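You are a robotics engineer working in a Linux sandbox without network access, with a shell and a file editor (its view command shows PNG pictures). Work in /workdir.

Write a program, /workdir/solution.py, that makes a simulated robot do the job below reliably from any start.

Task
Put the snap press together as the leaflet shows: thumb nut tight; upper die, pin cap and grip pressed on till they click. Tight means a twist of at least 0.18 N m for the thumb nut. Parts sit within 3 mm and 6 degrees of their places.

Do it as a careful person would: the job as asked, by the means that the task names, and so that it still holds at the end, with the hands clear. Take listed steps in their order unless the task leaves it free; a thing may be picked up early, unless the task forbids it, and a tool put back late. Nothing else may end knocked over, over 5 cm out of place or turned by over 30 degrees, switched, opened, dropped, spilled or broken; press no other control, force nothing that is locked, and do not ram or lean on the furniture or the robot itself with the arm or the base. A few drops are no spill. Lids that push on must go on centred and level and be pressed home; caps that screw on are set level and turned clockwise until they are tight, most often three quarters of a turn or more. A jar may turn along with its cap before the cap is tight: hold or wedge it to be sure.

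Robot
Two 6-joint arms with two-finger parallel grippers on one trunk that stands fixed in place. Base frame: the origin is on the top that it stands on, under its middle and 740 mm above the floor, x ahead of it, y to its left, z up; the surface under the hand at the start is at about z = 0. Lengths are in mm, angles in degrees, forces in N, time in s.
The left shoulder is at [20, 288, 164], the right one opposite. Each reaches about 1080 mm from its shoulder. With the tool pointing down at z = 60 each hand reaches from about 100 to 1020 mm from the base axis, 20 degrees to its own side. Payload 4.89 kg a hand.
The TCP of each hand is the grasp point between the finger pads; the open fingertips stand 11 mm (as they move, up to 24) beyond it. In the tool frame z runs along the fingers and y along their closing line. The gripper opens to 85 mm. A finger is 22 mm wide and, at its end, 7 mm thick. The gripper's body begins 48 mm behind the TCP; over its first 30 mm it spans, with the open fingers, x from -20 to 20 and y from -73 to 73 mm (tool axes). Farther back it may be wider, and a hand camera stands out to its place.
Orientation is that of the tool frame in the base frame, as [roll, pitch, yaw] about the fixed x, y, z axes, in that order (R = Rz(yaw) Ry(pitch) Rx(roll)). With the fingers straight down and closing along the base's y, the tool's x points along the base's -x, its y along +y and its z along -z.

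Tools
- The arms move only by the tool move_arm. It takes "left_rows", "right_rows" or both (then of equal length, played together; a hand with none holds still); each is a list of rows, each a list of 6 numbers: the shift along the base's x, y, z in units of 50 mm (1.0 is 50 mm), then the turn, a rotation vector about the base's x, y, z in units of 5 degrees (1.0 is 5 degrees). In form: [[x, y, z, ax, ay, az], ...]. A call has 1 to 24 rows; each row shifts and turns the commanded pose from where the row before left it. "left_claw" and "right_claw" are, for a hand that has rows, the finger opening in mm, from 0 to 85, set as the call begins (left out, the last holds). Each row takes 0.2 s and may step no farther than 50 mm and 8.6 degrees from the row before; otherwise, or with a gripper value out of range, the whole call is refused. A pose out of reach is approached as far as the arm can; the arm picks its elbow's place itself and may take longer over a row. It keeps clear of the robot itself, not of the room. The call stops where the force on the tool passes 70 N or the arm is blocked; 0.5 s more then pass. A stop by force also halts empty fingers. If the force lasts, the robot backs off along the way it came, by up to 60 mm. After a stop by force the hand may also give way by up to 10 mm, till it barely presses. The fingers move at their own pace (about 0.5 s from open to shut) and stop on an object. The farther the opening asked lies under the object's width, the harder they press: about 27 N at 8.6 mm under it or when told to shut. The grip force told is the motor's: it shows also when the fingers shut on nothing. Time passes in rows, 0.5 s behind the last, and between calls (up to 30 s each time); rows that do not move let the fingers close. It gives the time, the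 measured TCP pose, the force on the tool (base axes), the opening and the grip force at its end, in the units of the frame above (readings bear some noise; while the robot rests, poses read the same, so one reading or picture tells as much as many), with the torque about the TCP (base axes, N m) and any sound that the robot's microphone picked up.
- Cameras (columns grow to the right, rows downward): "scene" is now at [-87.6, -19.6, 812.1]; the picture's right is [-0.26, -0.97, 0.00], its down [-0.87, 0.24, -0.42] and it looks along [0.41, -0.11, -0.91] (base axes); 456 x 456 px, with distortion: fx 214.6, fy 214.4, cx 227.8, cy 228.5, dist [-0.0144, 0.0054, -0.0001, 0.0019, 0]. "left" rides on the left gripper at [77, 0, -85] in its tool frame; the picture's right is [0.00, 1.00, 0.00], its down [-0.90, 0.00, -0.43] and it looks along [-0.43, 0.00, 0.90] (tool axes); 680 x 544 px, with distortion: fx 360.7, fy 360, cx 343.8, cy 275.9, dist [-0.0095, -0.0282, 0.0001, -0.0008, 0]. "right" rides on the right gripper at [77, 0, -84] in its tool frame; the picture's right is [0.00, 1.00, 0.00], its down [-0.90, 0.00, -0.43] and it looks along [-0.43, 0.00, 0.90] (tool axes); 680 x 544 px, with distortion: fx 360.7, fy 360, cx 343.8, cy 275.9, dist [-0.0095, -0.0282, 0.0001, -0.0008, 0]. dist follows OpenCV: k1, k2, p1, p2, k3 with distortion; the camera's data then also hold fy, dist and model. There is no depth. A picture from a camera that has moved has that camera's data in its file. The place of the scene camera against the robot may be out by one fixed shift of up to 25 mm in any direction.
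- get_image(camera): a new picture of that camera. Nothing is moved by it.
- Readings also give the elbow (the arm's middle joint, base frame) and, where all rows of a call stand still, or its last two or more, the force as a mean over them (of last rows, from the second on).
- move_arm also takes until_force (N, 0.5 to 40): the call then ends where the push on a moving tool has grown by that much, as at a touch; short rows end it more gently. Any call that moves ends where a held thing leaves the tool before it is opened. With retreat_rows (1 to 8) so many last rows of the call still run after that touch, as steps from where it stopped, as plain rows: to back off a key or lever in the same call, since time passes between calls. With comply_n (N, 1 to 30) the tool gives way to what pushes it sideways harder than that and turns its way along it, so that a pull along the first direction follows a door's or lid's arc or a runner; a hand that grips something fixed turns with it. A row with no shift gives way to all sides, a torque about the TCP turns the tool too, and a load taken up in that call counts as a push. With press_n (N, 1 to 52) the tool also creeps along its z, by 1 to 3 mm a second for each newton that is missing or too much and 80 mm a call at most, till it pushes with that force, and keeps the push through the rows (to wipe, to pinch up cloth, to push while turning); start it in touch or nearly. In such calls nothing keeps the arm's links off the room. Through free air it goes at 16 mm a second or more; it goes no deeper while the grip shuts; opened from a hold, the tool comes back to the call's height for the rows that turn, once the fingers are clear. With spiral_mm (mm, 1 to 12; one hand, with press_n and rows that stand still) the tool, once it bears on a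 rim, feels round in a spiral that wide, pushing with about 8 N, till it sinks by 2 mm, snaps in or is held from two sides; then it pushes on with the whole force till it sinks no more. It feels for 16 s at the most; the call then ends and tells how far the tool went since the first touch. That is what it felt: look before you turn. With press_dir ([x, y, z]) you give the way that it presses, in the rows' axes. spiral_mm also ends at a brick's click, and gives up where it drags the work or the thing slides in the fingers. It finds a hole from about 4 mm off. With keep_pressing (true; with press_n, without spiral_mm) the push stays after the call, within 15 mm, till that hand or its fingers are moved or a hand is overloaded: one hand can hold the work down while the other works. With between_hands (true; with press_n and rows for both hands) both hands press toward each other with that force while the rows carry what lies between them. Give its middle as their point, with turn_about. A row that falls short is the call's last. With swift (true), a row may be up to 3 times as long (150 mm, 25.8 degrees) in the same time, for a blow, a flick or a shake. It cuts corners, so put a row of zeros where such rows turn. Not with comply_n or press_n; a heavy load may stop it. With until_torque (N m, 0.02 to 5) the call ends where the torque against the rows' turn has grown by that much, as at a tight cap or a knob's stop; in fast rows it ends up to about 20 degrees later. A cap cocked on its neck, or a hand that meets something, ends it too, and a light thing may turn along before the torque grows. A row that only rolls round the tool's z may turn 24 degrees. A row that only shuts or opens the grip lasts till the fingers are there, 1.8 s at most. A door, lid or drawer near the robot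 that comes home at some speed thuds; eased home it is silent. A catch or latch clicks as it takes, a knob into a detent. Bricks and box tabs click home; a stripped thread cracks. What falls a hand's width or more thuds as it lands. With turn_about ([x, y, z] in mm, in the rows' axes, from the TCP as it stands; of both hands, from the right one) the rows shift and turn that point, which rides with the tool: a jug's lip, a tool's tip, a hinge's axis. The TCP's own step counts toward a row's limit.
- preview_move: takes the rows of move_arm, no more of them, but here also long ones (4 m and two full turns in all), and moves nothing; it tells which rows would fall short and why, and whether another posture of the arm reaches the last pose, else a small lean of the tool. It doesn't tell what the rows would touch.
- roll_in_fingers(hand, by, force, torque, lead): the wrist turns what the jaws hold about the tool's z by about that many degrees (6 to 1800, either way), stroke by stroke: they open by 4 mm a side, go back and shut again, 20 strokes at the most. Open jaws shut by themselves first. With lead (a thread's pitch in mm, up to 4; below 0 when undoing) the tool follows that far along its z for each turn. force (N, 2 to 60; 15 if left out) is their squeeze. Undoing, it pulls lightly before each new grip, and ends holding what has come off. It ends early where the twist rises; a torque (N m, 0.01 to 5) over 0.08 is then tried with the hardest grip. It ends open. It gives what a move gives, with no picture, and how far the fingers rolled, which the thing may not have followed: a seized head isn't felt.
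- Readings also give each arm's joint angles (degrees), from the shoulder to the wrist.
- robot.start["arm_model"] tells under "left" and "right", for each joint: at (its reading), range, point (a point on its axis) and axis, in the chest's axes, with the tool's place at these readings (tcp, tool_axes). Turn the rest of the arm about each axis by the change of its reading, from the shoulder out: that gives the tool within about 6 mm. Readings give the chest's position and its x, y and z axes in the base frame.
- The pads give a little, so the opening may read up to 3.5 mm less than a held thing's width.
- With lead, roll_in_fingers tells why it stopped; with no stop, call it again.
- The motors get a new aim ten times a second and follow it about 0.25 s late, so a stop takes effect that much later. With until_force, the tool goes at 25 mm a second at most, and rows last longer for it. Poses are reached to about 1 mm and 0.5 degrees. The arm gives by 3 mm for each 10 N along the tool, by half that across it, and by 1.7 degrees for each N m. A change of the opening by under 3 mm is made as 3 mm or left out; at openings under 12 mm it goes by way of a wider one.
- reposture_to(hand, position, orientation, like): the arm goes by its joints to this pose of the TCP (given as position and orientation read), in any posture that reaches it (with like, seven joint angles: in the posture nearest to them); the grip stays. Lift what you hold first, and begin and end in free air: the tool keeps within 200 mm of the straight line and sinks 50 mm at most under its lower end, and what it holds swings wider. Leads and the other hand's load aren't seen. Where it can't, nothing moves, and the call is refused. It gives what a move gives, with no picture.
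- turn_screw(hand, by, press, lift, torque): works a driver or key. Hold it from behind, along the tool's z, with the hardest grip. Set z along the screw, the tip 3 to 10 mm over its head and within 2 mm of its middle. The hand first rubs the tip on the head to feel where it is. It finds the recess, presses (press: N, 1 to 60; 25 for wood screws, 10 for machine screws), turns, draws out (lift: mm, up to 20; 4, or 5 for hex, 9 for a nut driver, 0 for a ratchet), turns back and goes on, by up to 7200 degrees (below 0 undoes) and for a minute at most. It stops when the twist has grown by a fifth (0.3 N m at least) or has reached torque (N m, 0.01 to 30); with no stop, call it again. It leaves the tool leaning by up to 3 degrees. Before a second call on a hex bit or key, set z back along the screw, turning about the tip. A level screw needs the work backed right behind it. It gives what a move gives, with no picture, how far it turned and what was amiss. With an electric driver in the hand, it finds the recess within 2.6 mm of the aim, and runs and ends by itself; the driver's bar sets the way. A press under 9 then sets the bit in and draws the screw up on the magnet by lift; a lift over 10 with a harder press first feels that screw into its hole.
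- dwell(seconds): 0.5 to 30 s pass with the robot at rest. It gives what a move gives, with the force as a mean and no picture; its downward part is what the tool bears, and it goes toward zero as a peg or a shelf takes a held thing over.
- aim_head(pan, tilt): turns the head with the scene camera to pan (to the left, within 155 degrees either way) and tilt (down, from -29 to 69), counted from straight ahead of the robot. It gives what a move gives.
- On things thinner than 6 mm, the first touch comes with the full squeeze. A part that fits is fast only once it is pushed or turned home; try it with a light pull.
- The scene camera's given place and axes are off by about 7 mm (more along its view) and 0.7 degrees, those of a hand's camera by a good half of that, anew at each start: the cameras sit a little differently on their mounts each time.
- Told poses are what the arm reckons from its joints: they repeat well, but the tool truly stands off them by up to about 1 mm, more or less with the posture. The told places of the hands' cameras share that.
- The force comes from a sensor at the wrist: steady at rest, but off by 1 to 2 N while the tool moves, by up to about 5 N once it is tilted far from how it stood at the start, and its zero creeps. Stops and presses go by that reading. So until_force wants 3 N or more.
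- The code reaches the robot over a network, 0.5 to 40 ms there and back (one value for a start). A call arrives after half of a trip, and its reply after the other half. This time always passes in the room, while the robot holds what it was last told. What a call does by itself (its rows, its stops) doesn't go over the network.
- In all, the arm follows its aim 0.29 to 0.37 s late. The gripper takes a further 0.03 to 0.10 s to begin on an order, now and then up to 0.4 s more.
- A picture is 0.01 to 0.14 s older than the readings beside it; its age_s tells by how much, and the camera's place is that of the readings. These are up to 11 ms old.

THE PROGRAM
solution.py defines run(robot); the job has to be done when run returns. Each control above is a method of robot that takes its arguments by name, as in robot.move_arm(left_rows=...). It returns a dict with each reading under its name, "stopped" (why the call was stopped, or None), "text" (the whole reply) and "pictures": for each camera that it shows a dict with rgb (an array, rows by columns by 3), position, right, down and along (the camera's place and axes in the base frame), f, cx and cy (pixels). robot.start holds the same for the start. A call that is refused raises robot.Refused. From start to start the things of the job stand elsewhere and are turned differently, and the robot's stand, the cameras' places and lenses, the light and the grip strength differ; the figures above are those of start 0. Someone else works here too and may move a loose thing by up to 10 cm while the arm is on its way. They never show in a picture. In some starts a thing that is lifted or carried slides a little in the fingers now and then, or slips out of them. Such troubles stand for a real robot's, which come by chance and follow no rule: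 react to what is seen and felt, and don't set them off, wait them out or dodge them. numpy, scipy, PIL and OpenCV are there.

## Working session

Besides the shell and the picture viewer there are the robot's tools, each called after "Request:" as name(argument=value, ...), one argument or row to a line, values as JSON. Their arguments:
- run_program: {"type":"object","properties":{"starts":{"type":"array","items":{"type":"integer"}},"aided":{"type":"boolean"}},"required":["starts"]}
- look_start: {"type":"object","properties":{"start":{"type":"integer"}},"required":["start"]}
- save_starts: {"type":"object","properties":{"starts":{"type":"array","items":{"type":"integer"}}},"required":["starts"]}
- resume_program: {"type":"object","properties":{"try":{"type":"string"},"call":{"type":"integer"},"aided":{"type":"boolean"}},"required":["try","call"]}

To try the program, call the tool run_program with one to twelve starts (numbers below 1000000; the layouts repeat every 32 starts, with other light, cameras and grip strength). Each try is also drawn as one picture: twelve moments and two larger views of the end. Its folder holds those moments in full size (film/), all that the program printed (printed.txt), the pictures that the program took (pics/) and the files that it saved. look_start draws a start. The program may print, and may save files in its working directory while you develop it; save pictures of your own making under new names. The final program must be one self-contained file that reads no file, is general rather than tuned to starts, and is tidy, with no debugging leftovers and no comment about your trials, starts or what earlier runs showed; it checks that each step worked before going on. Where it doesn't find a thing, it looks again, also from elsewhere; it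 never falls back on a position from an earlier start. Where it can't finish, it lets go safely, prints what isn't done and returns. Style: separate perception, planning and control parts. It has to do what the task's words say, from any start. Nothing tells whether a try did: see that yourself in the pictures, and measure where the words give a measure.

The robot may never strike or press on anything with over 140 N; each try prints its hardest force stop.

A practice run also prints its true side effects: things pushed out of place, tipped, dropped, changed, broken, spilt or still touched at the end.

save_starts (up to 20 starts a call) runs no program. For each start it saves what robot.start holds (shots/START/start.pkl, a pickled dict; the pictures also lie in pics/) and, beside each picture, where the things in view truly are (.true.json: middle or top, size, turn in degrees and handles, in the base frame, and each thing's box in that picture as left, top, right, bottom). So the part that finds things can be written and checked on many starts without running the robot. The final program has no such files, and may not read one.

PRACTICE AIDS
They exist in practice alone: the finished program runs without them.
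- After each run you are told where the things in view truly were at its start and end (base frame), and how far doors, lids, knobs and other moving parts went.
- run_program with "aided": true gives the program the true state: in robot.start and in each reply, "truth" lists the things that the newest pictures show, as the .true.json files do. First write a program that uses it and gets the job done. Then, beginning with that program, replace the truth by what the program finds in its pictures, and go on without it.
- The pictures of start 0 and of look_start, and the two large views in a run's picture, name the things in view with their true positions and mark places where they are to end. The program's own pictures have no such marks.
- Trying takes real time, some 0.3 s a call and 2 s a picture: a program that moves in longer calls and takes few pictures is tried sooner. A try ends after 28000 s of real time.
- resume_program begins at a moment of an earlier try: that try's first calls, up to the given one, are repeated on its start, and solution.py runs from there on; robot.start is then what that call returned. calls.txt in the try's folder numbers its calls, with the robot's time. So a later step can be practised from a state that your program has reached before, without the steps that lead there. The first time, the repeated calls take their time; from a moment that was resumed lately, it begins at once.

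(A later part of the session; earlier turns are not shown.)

```bash
cd /workdir; wc -l src/* dev/*.py; cat src/a_geometry.py
```

```text
   375 src/a_geometry.py
   268 src/b_models.py
   522 src/c_perception.py
   437 src/d_planning.py
   151 src/e_control.py
   318 src/f_workshop.py
   396 src/g_job.py
    43 dev/base.py
     7 dev/build.py
    31 dev/collect.py
    48 dev/collect2.py
    11 dev/data.py
    27 dev/dims.py
    11 dev/dm.py
     7 dev/ed.py
   131 dev/fit.py
    89 dev/kin0.py
    83 dev/lib.py
    30 dev/m_boards.py
    15 dev/m_fing.py
    44 dev/m_parts.py
    26 dev/m_press.py
    15 dev/mont.py
    12 dev/ortho.py
    15 dev/tri.py
   167 dev/wrap.py
  3279 total
"""Puts the snap press together as its leaflet shows.

Lengths are in mm, angles in degrees, forces in N.  A pose is a 4 x 4 matrix.
The file has five parts: geometry and models, perception, planning, control,
and the job itself.
"""
import collections
import copy
import functools
import itertools
import math
from dataclasses import dataclass, field, replace

import cv2
import numpy as np
from scipy.spatial.transform import Rotation


class Trouble(Exception):
    """A step went wrong in a way that another attempt may put right."""


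# =============================================================================
# Geometry and models
# =============================================================================

SAME = np.eye(4)
UP = np.array([0.0, 0.0, 1.0])


def shift(x, y, z):
    pose = np.eye(4)
    pose[:3, 3] = x, y, z
    return pose


def turn(x, y, z):
    """The pose that turns by this rotation vector."""
    pose = np.eye(4)
    pose[:3, :3] = cv2.Rodrigues(np.radians(np.array([x, y, z], float)))[0]
    return pose


def inverse(pose):
    back = np.eye(4)
    back[:3, :3] = pose[:3, :3].T
    back[:3, 3] = -pose[:3, 3] @ pose[:3, :3]
    return back


def carry(pose, points):
    return np.asarray(points, float) @ pose[:3, :3].T + pose[:3, 3]


def placed(pose, balls):
    return np.hstack([carry(pose, balls[:, :3]), balls[:, 3:]])


def cross(a, b):
    return np.array([a[1] * b[2] - a[2] * b[1], a[2] * b[0] - a[0] * b[2], a[0] * b[1] - a[1] * b[0]])


def unit(vector):
    vector = np.asarray(vector, float)
    return vector / (np.linalg.norm(vector, axis=-1, keepdims=True) + 1e-12)


def rotation_vector(pose):
    return Rotation.from_matrix(pose[:3, :3]).as_rotvec(degrees=True)


def angle_between(a, b):
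    return math.degrees(math.acos(np.clip(unit(a) @ unit(b), -1, 1)))


def pointing(axis):
    """The least turn that takes z to this direction."""
    hinge = cross(UP, unit(axis))
    hinge = unit(hinge) if np.linalg.norm(hinge) > 1e-9 else np.array([1.0, 0, 0])
    return turn(*hinge * angle_between(UP, axis))


def leaning(heading, tilt, roll=0):
    """A tool orientation: z points down, tilted towards the heading.

    With no roll the camera is on the upper side of the hand.
    """
    return turn(0, 0, heading) @ turn(0, -tilt, 0) @ turn(180, 0, 0) @ turn(0, 0, roll)


def between(a, b, share):
    """The pose at this share of the straight way from a to b."""
    pose = turn(*share * rotation_vector(b @ inverse(a))) @ a
    pose[:3, 3] = a[:3, 3] + share * (b[:3, 3] - a[:3, 3])
    return pose


def spread(low, high, step):
    """Evenly spaced values from low to high, no more than a step apart."""
    return np.linspace(low, high, max(1, math.ceil(abs(high - low) / step - 1e-9)) + 1)


class Solids:
    """A set of boxes and cylinders that answers distance and sight queries.

    A row holds a frame (9 + 3 numbers), half sizes (3), whether it is round,
    and a margin that is added to distances from it.
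    """

    def __init__(self, rows=()):
        self.rows = np.array(rows, float).reshape(-1, 17)
        self.axes = self.rows[:, :9].reshape(-1, 3, 3)
        self.centres = self.rows[:, 9:12]
        self.halves = self.rows[:, 12:15]
        self.round = self.rows[:, 15] > 0
        self.margins = self.rows[:, 16]

    @classmethod
    def one(cls, frame, halves, is_round):
        return cls([[*frame[:3, :3].ravel(), *frame[:3, 3], *halves, is_round, 0]])

    @classmethod
    def union(cls, sets):
        return cls(np.vstack([np.zeros((0, 17))] + [s.rows for s in sets]))

    def __add__(self, other):
        return Solids.union([self, other])

    def moved(self, pose, margin=0.0):
        rows = self.rows.copy()
        rows[:, :9] = (pose[:3, :3] @ self.axes).reshape(-1, 9)
        rows[:, 9:12] = carry(pose, self.centres)
        rows[:, 16] += margin
        return Solids(rows)

    def grown(self, by):
        rows = self.rows.copy()
        rows[:, 12:15] += by
        return Solids(rows)

    def near(self, point, reach):
        return Solids(self.rows[self.distances(np.array([point]))[:, 0] < reach])

    def without(self, balls, reach):
        """The solids that don't come within reach of these balls."""
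        return Solids(self.rows[self.distances(balls[:, :3]).min(1) > reach])

    def above(self, height):
        return Solids(self.rows[self.centres[:, 2] + (np.abs(self.axes[:, 2]) * self.halves).sum(1) > height])

    def in_line(self, point, eye, reach):
        """The solids that may stand between the eye and what lies within reach of a point."""
        way = point - eye
        shares = np.clip((self.centres - eye) @ way / (way @ way), 0, 1)
        aside = np.linalg.norm(self.centres - eye - shares[:, None] * way, axis=1)
        return Solids(self.rows[aside < reach + np.linalg.norm(self.halves, axis=1)])

    def local(self, points):
        """The x, y and z of every point in every solid's frame."""
        axes = self.axes.transpose(2, 0, 1)
        return axes @ points.T - (axes * self.centres).sum(2, keepdims=True)

    def distances(self, points):
        """Signed distance of every point from every solid."""
        x, y, z = np.abs(self.local(points))
        x[self.round], y[self.round] = np.sqrt(x[self.round] ** 2 + y[self.round] ** 2), -1e6
        x, y, z = (values - half[:, None] for values, half in zip((x, y, z), self.halves.T))
        outside = np.sqrt(np.maximum(x, 0) ** 2 + np.maximum(y, 0) ** 2 + np.maximum(z, 0) ** 2)
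        return outside + np.minimum(np.maximum(np.maximum(x, y), z), 0) + self.margins[:, None]

    def clearance(self, balls, cap=60.0):
        """Least gap to these balls (x, y, z, radius), told up to a cap."""
        middle = balls[:, :3].mean(0)
        reach = (np.linalg.norm(balls[:, :3] - middle, axis=1) + balls[:, 3]).max()
        close = self.near(middle, reach + cap)
        return (close.distances(balls[:, :3]) - balls[:, 3]).min(initial=cap)

    def hide(self, points, eye):
        """Which points lie behind a solid as seen from the eye."""
        start = self.local(points)
        ray = self.local(np.array([eye])) - start
        ray[np.abs(ray) < 1e-9] = 1e-9
        halves = self.halves.T[..., None] - 0.15
        first, second = (-halves - start) / ray, (halves - start) / ray
        enter, leave = np.minimum(first, second), np.maximum(first, second)
        flat, slope = start[:2, self.round], ray[:2, self.round]
        a, b = (slope ** 2).sum(0), (slope * flat).sum(0)
        root = np.sqrt(np.maximum(b * b - a * ((flat ** 2).sum(0) - halves[0, self.round] ** 2), 0))
        enter[0, self.round], leave[0, self.round] = (-b - root) / a, (-b + root) / a
        enter, leave = enter.max(0), leave.min(0)
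        return ((leave > np.maximum(enter, 0)) & (enter < 1)).any(0)


class Shape:
    """A piece of a model: its solid, its edges and balls that cover its skin."""

    solid = Solids()
    edges = np.zeros((0, 6))
    balls = np.zeros((0, 4))

    def contour(self, eye):
        """Points and tangents of the edges that depend on the viewpoint."""
        return np.zeros((0, 6))


def line_edges(a, b, step):
    a, b = np.asarray(a, float), np.asarray(b, float)
    count = max(2, round(np.linalg.norm(b - a) / step))
    shares = (np.arange(count)[:, None] + 0.5) / count
    return np.hstack([a + (b - a) * shares, np.tile(unit(b - a), (count, 1))])


def circle_edges(centre, axis, radius, step):
    across, along = pointing(axis)[:3, :2].T
    angles = np.linspace(0, 2 * np.pi, max(10, round(2 * np.pi * radius / step)), endpoint=False)[:, None]
    return np.hstack([np.asarray(centre) + radius * (across * np.cos(angles) + along * np.sin(angles)),
                      along * np.cos(angles) - across * np.sin(angles)])


class Line(Shape):
    def __init__(self, a, b, step=3):
        self.edges = line_edges(a, b, step)


class Ring(Shape):
    def __init__(self, centre, radius, axis=UP, step=2.5):
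        self.edges = circle_edges(centre, axis, radius, step)


class Box(Shape):
    """A box; step is the spacing of its edge samples (None: no edges to be seen).

    joined names the faces, such as '-z', along which it merges with a neighbour.
    """

    def __init__(self, xs, ys, zs, step=None, joined=(), frame=SAME, grid=8):
        self.spans = np.sort(np.array([xs, ys, zs], float))
        self.frame, self.grid = frame, grid
        self.solid = Solids.one(frame @ shift(*self.spans.mean(1)), np.ptp(self.spans, axis=1) / 2, False)
        lines = []
        for along, sides in itertools.product(range(3), itertools.product((0, 1), repeat=2)):
            across = [axis for axis in range(3) if axis != along]
            if step and not any("-+"[side] + "xyz"[axis] in joined for axis, side in zip(across, sides)):
                ends = np.empty((2, 3))
                ends[:, along] = self.spans[along]
                ends[:, across] = self.spans[across, sides]
                lines.append(line_edges(*carry(frame, ends), step))
        self.edges = np.vstack([Shape.edges] + lines)

    def balls(self):
        points = np.array(list(itertools.product(*(spread(*span, self.grid) for span in self.spans))))
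        on_skin = (np.isclose(points, self.spans[:, 0]) | np.isclose(points, self.spans[:, 1])).any(1)
        return np.pad(carry(self.frame, points[on_skin]), ((0, 0), (0, 1)))

    @property
    def corners(self):
        return carry(self.frame, list(itertools.product(*self.spans)))


class Rod(Shape):
    """A cylinder, or a cone if two radii are given; rims tells which ends show an edge."""

    def __init__(self, a, b, radius, step=None, rims="ab"):
        self.a, self.b = np.asarray(a, float), np.asarray(b, float)
        self.radii = np.broadcast_to(np.asarray(radius, float), 2)
        self.step, self.axis, self.length = step, unit(self.b - self.a), np.linalg.norm(self.b - self.a)
        self.solid = Solids.one(shift(*(self.a + self.b) / 2) @ pointing(self.axis),
                                (self.radii.min(), self.radii.min(), self.length / 2), True)
        if step:
            self.edges = np.vstack([Shape.edges] + [
                circle_edges(end, self.axis, r, step)
                for key, end, r in zip("ab", (self.a, self.b), self.radii) if key in rims])

    def hoops(self, shares, step):
        return np.vstack([circle_edges(self.a + share * (self.b - self.a), self.axis,
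                                       np.interp(share, (0, 1), self.radii), step)[:, :3] for share in shares])

    def balls(self):
        return np.pad(self.hoops(spread(0, 1, 12 / self.length), 8), ((0, 0), (0, 1)))

    def corners(self):
        return self.hoops((0, 1), 4)

    def contour(self, eye):
        height = (eye - self.a) @ self.axis
        outward = eye - self.a - height * self.axis
        radius = self.radii[0] + (self.radii[1] - self.radii[0]) * height / self.length
        cosine = radius / (np.linalg.norm(outward) + 1e-9)
        if not self.step or abs(cosine) >= 1:
            return super().contour(eye)
        outward = unit(outward)
        sideways = cross(self.axis, outward) * math.sqrt(1 - cosine ** 2)
        return np.vstack([line_edges(self.a + side * self.radii[0], self.b + side * self.radii[1], self.step)
                          for side in (outward * cosine + sideways, outward * cosine - sideways)])


def rod_balls(a, b, radius):
    shares = spread(0, 1, radius / np.linalg.norm(b - a))[:, None]
    return np.hstack([a + (b - a) * shares, np.full_like(shares, radius)])


class Link(Rod):
    """A rod with round ends, as the links of the robot have."""

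    def balls(self):
        return rod_balls(self.a, self.b, self.radii[0])


class Model:
    """The shape of one rigid thing in its own frame.

    The shapes are of the colour named, the trim is of any other, and mirrors
    may or may not show it.  twins are the turns about its centre after which
    its silhouette is much the same.
    """

    def __init__(self, *shapes, colour="grey", trim=(), mirrors=(), twins=()):
        self.coloured, self.shapes, self.colour = (*mirrors, *shapes), (*mirrors, *shapes, *trim), colour
        self.mirrors = [shape.corners for shape in mirrors]
        self.twins = [SAME] + [turn(*vector) for vector in twins]
        self.solids = Solids.union([shape.solid for shape in self.shapes])
        self.edges = np.vstack([shape.edges for shape in self.shapes])

    def balls(self):
        return np.vstack([shape.balls for shape in self.shapes])

    def hulls(self):
        return [shape.corners for shape in self.coloured if len(shape.solid.rows)]

    def all_hulls(self):
        return [shape.corners for shape in self.shapes if len(shape.solid.rows)]

    def centre(self):
        corners = np.vstack(self.hulls[len(self.mirrors):] or [self.edges[:, :3]])
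        return (corners.min(0) + corners.max(0)) / 2

    def girth(self):
        """The middle one of its three extents."""
        return np.median(np.ptp(np.vstack(self.hulls), axis=0))

    def length_axis(self):
        return np.eye(3)[np.ptp(np.vstack(self.hulls), axis=0).argmax()]

    def is_round(self):
        return not any(isinstance(shape, Box) for shape in self.shapes)

    def radius(self):
        return np.linalg.norm(np.vstack([self.edges[:, :3], *self.hulls]) - self.centre, axis=1).max()

    def outline(self, eye):
        """Points and tangents of the edges that the thing itself does not hide."""
        edges = np.vstack([self.edges] + [shape.contour(eye) for shape in self.shapes])
        return edges[~self.solids.hide(edges[:, :3], eye)]


def upright(x, y, zs, radius, step=None, rims="ab"):
    return Rod((x, y, zs[0]), (x, y, zs[1]), radius, step, rims)


def section(zs, radius, rims="ab", step=2.0):
    """A stretch of a turned part, whose axis is z."""
    return upright(0, 0, zs, radius, step, rims)
```

```bash
cd /workdir; cat src/b_models.py
```

```text
# --- The press.  Its frame lies under the middle of its board: the threaded stud
# --- stands at -x, and the head reaches out to -y.

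DIE_Y, POST_Y, STUD_X, DOWEL_X = -35.0, 5.0, -70.0, 60.0
PLATE_TOP, ANVIL_TOP, HEAD_TOP = 29.3, 43.0, 130.0
PIVOT = (0.0, 30.0, 180.6)
FORK_HALF = 15.4
BOARD_TOP = 8.0

PRESS = Model(
    Box((-35, 35), (-64, 86), (17.5, PLATE_TOP)),
    upright(0, DIE_Y, (100, HEAD_TOP), 18.95, 3), Ring((0, DIE_Y, HEAD_TOP), 11.8),
    Box((-13.6, 13.6), (-21, 13), (100, HEAD_TOP), 4, joined=("-y", "+y")),
    Box((-15, 15), (13, 50), (100, HEAD_TOP)),
    Box((-15, 15), (30, 68), (PLATE_TOP, HEAD_TOP)),
    Box((-15, 15), (68, 80), (PLATE_TOP, 95)),
    Box((-7.8, 7.8), (16, 42), (HEAD_TOP, 170)),
    *(Box((side * 7.8, side * FORK_HALF), (13.2, 46.8), (HEAD_TOP, 195.8), 3, joined=("-z",)) for side in (-1, 1)),
    *(Ring((side * FORK_HALF, *PIVOT[1:]), 4.55, (1, 0, 0)) for side in (-1, 1)),
    colour="green", twins=[(0, 0, 180)],
    trim=(upright(0, DIE_Y, (PLATE_TOP, ANVIL_TOP), 14.2, 3), Ring((0, DIE_Y, ANVIL_TOP), 5.4),
          *(upright(x, POST_Y, (17.5, PLATE_TOP), 11.3, 3) for x in (STUD_X, DOWEL_X)),
          upright(STUD_X, POST_Y, (PLATE_TOP, 48), 3), upright(DOWEL_X, POST_Y, (PLATE_TOP, 45), 3)))

PRESS_BOARD = Model(Box((-95, 95), (-110, 110), (0, 17.5)), colour="brown")

SMALL_BOARD = Model(
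    Box((-95, 95), (-85, 85), (0, 7.8), 8),
    Box((40, 80), (-75, 75), (7.8, 29.7), 8),
    *(upright(0, y, (7.8, 17.5), 6.7, 4) for y in (-45, 45)),
    colour="brown", twins=[(0, 0, 90), (0, 0, 180), (0, 0, 270)])

LEVER_BOARD = Model(
    Box((-109.7, 109.7), (-109.7, 109.7), (0, 7.8), 8),
    Box((-95, -65), (55, 85), (7.8, 29.7), 6),
    upright(-80, -70, (7.8, 29.5), 4.3, 4),
    *(Box((-25, 25), (y - 3.9, y + 3.9), (7.8, 17.7), 6) for y in (-45, 45)),
    *(Box((50, 100), (y - 4.8, y + 4.8), (7.8, 17.7), 6) for y in (-5, 85)),
    *(Box((x - 3, x + 3), (y - 4.8, y + 4.8), (17.7, 24)) for x in (64.5, 85.5) for y in (-5, 85)),
    colour="brown", twins=[(0, 0, 90), (0, 0, 180), (0, 0, 270)])

LEAFLET = Model(
    Box((0, 4), (-210, 210), (0, 297), 12, frame=shift(-96.5, 0, 0) @ turn(0, 27, 0)), colour="paper",
    trim=(Box((38, 96.5), (-210, 210), (0, 265)), Box((-25, 38), (-210, 210), (0, 135))))

# --- The parts.  Each goes to its seat along its own -z.  A turned part has its
# --- origin in the middle of the end that goes first.

HALF_TURNS = (0, 0, 180), (0, 180, 0), (180, 0, 0)
TANG = shift(0, -105, 0) @ turn(65, 0, 0)

MODELS = {
    "edge guide": Model(
        Box((-87, 76.8), (-14.85, 14.85), (0, 4.85), 4),
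        *(Ring((x, 0, z), 3.8, step=1.2) for x in (STUD_X, DOWEL_X) for z in (0, 4.85)), twins=HALF_TURNS,
        mirrors=(Box((-39.7, 39.7), (-14.85, -11.3), (4.85, 20.75), 4, joined=("-z",)),)),
    "thumb nut": Model(section((0, 4), 7.85, "a"), section((4, 15), 14.1), Ring((0, 0, 15), 3.1),
                       Ring((0, 0, 0), 3.1), twins=[(180, 0, 0)]),
    "lower die": Model(section((0, 11), 3.8, ""), section((11, 22), 9.5, "a"), section((22, 22.9), (9.5, 8.7), "b"),
                       colour="brass"),
    "guide bushing": Model(section((0, 2), (8.35, 10), "a"), section((2, 28), 10, "b"), section((28, 37), 15.35),
                           Ring((0, 0, 37), 12.6), Ring((0, 0, 0), 7.4), colour="brass"),
    "return spring": Model(section((0.8, 25.4), 10.2), colour="wire"),
    "ram": Model(section((0, 6), 3, ""), section((6, 79.8), 6.9, "a", 3), section((79.8, 88.4), 12.35),
                 upright(0, 0, (88.4, 90), 8)),
    "upper die": Model(section((0, 14), 6.95), section((14, 16), (6.95, 5.4), "b"), Ring((0, 0, 0), 4.2),
                       colour="brass", twins=[(180, 0, 0)]),
    "press lever": Model(
        Box((-6.9, 6.9), (-105, 15), (-9.8, 9.8), 4),
        *(Ring((side * 6.9, 0, 0), 4.55, (1, 0, 0)) for side in (-1, 1)),
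        colour="green", twins=HALF_TURNS,
        trim=(Rod(*carry(TANG, [(0, 0, 0), (0, 0, 9)]), 6.9, 3, "b"),
              Rod(*carry(TANG, [(0, 0, 9), (0, 0, 57)]), 5, 3, ""))),
    "pivot pin": Model(section((0, 2.5), (1.5, 2.6), ""), section((2.5, 8.2), 2.6, ""), section((8.2, 40), 3.9, "a"),
                       section((40, 51), 9.45, "a"), section((51, 51.9), (9.45, 8.6), "b")),
    "pin cap": Model(section((0, 12.5), 10), section((12.5, 14), (10, 8.5), "b"), Ring((0, 0, 0), 4.2),
                     colour="red", twins=[(180, 0, 0)]),
    "lever grip": Model(section((0, 4), (11.4, 10.35), "a"), section((4, 35), (10.35, 11.35), "", 3),
                        section((35, 66), (11.35, 12.35), "", 3), section((66, 72), (12.35, 9), "b"),
                        Ring((0, 0, 0), 6.2), twins=[(180, 0, 0)]),
}


@dataclass(frozen=True, eq=False)
class Handle:
    """Where the fingers can hold a part.

    That is on a stretch (span) of the frame's z axis, closing along its y on
    that width.  slant is the best angle between the fingers and the frame's -z,
    and flaw tells how much worse the handle serves than the part's best one.
    The pads have to reach beyond the axis by depth.
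    """
    span: tuple
    width: float
    slant: float
    frame: np.ndarray = field(default_factory=lambda: SAME)
    flaw: float = 0.0
    depth: float = 0.0


class Part:
    """A part of the kit: seat is its pose on its host, and lead how far before that it is still clear of it."""

    def __init__(self, host, seat, lead, *handles):
        self.host, self.seat, self.lead, self.handles = host, seat, lead, handles


def guide_handles(end, length):
    """Towards one end of the edge guide: by the plate's edges, by the fence, and cornerwise for when it leans."""
    axis = turn(0, end, 0)
    return (Handle((42, length), 29.7, 70, shift(0, 0, 3) @ axis),
            Handle((-5, 38), 4, 70, shift(0, -13.1, 17) @ axis, 0.2),
            *(Handle((42, length), 28.1, 70, shift(0, 0, 2.4) @ axis @ turn(0, 0, lean), 0.5, 5.5)
              for lean in (-LEAN, LEAN)))


LEAN = 30

PARTS = {
    "edge guide": Part("press", shift(0, POST_Y, 30), 24, *guide_handles(-90, 82), *guide_handles(90, 74)),
    "thumb nut": Part("press", shift(STUD_X, POST_Y, 35), 13, Handle((4, 15), 28, 20)),
    "lower die": Part("press", shift(0, DIE_Y, ANVIL_TOP - 11), 16, Handle((11, 22), 19, 50)),
    "guide bushing": Part("press", shift(0, DIE_Y, HEAD_TOP - 28), 33,
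                          Handle((28, 37), 30.5, 0), Handle((3, 26), 20, 90, flaw=0.3)),
    "return spring": Part("guide bushing", shift(0, 0, 32), 10, Handle((10, 25.4), 20.5, 0)),
    "ram": Part("guide bushing", shift(0, 0, -22), 85, Handle((80, 88), 25, 0), Handle((35, 75), 13.8, 90, flaw=0.3)),
    "upper die": Part("ram", shift(0, 0, 6) @ turn(180, 0, 0), 8.5, Handle((0, 14), 14, 130)),
    "press lever": Part("press", shift(*PIVOT), 31, Handle((35, 100), 13.8, 90, turn(90, 0, 0) @ turn(0, 0, 90)),
                        Handle((35, 103), 19.6, 90, turn(90, 0, 0), 0.3)),
    "pivot pin": Part("press", shift(*PIVOT) @ turn(0, -90, 0) @ shift(0, 0, FORK_HALF - 40), 45,
                      Handle((40, 51.5), 19, 40)),
    "pin cap": Part("pivot pin", shift(0, 0, 8.2) @ turn(180, 0, 0), 13, Handle((2, 12.5), 20, 40)),
    "lever grip": Part("press lever", TANG @ shift(0, 0, 9), 54, Handle((25, 64), 23, 60)),
}

# For each push fit, the thing and the point on it that the other hand holds against the push.
BACKS = {
    "upper die": ("ram", (0, 0, 90)),
    "pin cap": ("pivot pin", (0, 0, 52)),
    "lever grip": ("press", (0, 47, 186)),
}

THREAD_LENGTH = 5.5
KNURL = PARTS["thumb nut"].handles[0]

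# Where the boards keep the parts that they have a place for.
HOMES = {
    "lower die": ("small board", shift(60, -45, 19)),
    "ram": ("small board", shift(60, 45, 8)),
    "upper die": ("small board", shift(-60, -45, 24) @ turn(180, 0, 0)),
    "pivot pin": ("lever board", shift(-80, 70, 8.5)),
    "press lever": ("lever board", shift(75, 85, 28)),
}

# --- The robot.  The left arm is the mirror image of the right one.

SIDES = {"left": 1, "right": -1}
MIRROR = np.diag([1.0, -1, 1, 1])
SHOULDER = np.array([60.0, -420, 164])
UPPER_ARM, FOREARM, WRIST_OFFSET, WRIST_LINK, TOOL_LENGTH = 425.0, 392.0, 134.0, 100.0, 242.0
JOINT_RANGE = np.array([[-160, 160], [-90, 108], [6, 160], [-62, 268], [14, 166], [-170, 170]], float)
CAMERA_PLACE = np.array([77.0, 0, -85])
FULL_OPENING = 85.0

ROOM = Model(
    Box((-400, 1000), (-1000, 1000), (-100, 0)),
    Box((735, 1000), (-1000, 1000), (0, 1000)),
    Box((200, 1000), (-1000, 1000), (730, 1000)),
    upright(0, 0, (0, 150), 62), Rod((0, 0, 100), (-60, 0, 900), 35),
    *(upright(SHOULDER[0], side * SHOULDER[1], (0, 235), 75) for side in (-1, 1)))

# What stands at the two ends of the bench, in whose middle the press is.
BENCH_ENDS = Model(Box((-500, 700), (-1200, -650), (0, 1000)), Box((-130, 700), (655, 1200), (0, 1000)))


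def fingertip(opening):
    """How far the fingertips stand beyond the TCP: they swing forward as they shut."""
    return math.sqrt(57.5 ** 2 - (opening / 2 - 5.7) ** 2) - 33.5


@functools.lru_cache(maxsize=None)
def hand_model(opening, with_camera=True):
    """The gripper in the tool frame, at an opening in whole mm."""
    tip, half = fingertip(opening), opening / 2
    swing = math.radians(46 * (1 - opening / FULL_OPENING) - 7)
    shapes = [Link((0, 0, -150), (0, 0, -128), 39), Rod((0, 0, -115), (0, 0, -102), 39),
              Box((-20, 20), (-38, 38), (-103, -62), grid=20),
              Box((-58, -32), (-20, 20), (-120, -82), grid=13)]
    if with_camera:
        shapes += [Box((-14, 14), (-16, 16), (-28, 0), frame=shift(74, 0, -87) @ turn(0, -25.5, 0), grid=14),
                   Link((38, 0, -122), (66, 0, -108), 10)]
    for side in (-1, 1):
        knuckle = (side * (30.6 + 31.7 * math.cos(swing)), -83.5 + 31.7 * math.sin(swing))
        heel = (side * (half + 25.5), tip - 51)
        shapes += [Box((-11, 11), (side * half, side * (half + 7.5)), (tip - 37.5, tip), grid=7.5),
                   Box((-9, 9), (side * (half + 7.5), side * (half + 13.5)), (tip - 40, tip - 4), grid=9)]
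        for x in (-1, 1):
            shapes += [Link((x * 7, *knuckle), (x * 7, *heel), 8),
                       Link((x * 12.5, side * 13.2, -77.5), (x * 8, side * (half + 7.6), tip - 44.5), 7.5)]
    return Model(*shapes)


def pad_model(opening):
    """The sharp edges of the finger pads that the hand's own camera sees."""
    tip, lines = fingertip(opening) - 0.8, []
    for side in (-1, 1):
        face, seam, back = (side * (opening / 2 + depth) for depth in (0, 1.25, 6.5))
        lines += [Line((11, seam, tip - 36), (11, seam, tip - 5), 2),
                  Line((11, back, tip - 36), (11, back, tip - 5), 2),
                  Line((11, seam, tip - 37.5), (11, back, tip - 37.5), 1),
                  Line((-11, face, tip - 36), (-11, face, tip - 5), 2),
                  Line((-7, face, tip), (7, face, tip), 2),
                  Line((10, seam, tip - 1.2), (10, back, tip - 1.2), 1)]
    return Model(*lines)


def arm_chain(side, joints):
    """The tool pose at these joint angles, and the links as (end, end, radius)."""
    pan, lift, elbow, pitch, yaw, roll = np.radians(joints)
    ahead = np.array([math.cos(pan), math.sin(pan), 0])
    across = np.array([-ahead[1], ahead[0], 0])

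    def along(angle):
        return ahead * math.sin(angle) + UP * math.cos(angle)

    bend = SHOULDER + UPPER_ARM * along(lift)
    wrist = bend + FOREARM * along(lift + elbow)
    link = along(lift + elbow - pitch + math.pi / 2)
    centre = wrist + WRIST_OFFSET * across + WRIST_LINK * link
    z = along(lift + elbow - pitch + math.pi) * math.sin(yaw) + across * math.cos(yaw)
    x = -link * math.cos(roll) - cross(z, link) * math.sin(roll)
    pose = np.eye(4)
    pose[:3] = np.column_stack([x, cross(z, x), z, centre + TOOL_LENGTH * z])
    links = [(SHOULDER + 138 * across, bend + 138 * across, 62), (bend + 138 * across, bend, 62),
             (bend + 7 * across, wrist + 7 * across, 48), (wrist - 10 * across, wrist + 134 * across, 50),
             (centre - 120 * link, centre + 10 * link, 50), (centre - 20 * z, centre + 80 * z, 48)]
    if side == "left":
        flip = MIRROR[:3, :3]
        return MIRROR @ pose @ MIRROR, [(flip @ a, flip @ b, radius) for a, b, radius in links]
    return pose, links


def arm_joints(side, pose, slack=0.0):
    """The elbow-up joint angles that reach a tool pose, or None."""
    if side == "left":
        pose = MIRROR @ pose @ MIRROR
    x, z = pose[:3, 0], pose[:3, 2]
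    centre = pose[:3, 3] - TOOL_LENGTH * z - SHOULDER
    reach = math.hypot(centre[0], centre[1])
    if reach < WRIST_OFFSET + 30 - slack:
        return None
    pan = math.atan2(centre[1], centre[0]) - math.asin(WRIST_OFFSET / reach)
    ahead = np.array([math.cos(pan), math.sin(pan), 0])
    across = np.array([-ahead[1], ahead[0], 0])
    slope = math.atan2(z @ ahead, z[2]) % (2 * math.pi) - math.pi / 2
    link = ahead * math.sin(slope) + UP * math.cos(slope)
    wrist = centre - WRIST_OFFSET * across - WRIST_LINK * link
    cosine = (wrist @ wrist - UPPER_ARM ** 2 - FOREARM ** 2) / (2 * UPPER_ARM * FOREARM)
    if abs(cosine) > 1:
        return None
    elbow = math.acos(cosine)
    lift = math.atan2(wrist @ ahead, wrist[2]) - math.atan2(FOREARM * math.sin(elbow), UPPER_ARM + FOREARM * cosine)
    joints = np.degrees([pan, lift, elbow, lift + elbow + math.pi / 2 - slope,
                         math.acos(np.clip(z @ across, -1, 1)), math.atan2(-x @ cross(z, link), -x @ link)])
    within = np.all(joints >= JOINT_RANGE[:, 0] - slack) and np.all(joints <= JOINT_RANGE[:, 1] + slack)
    return joints if within else None
```

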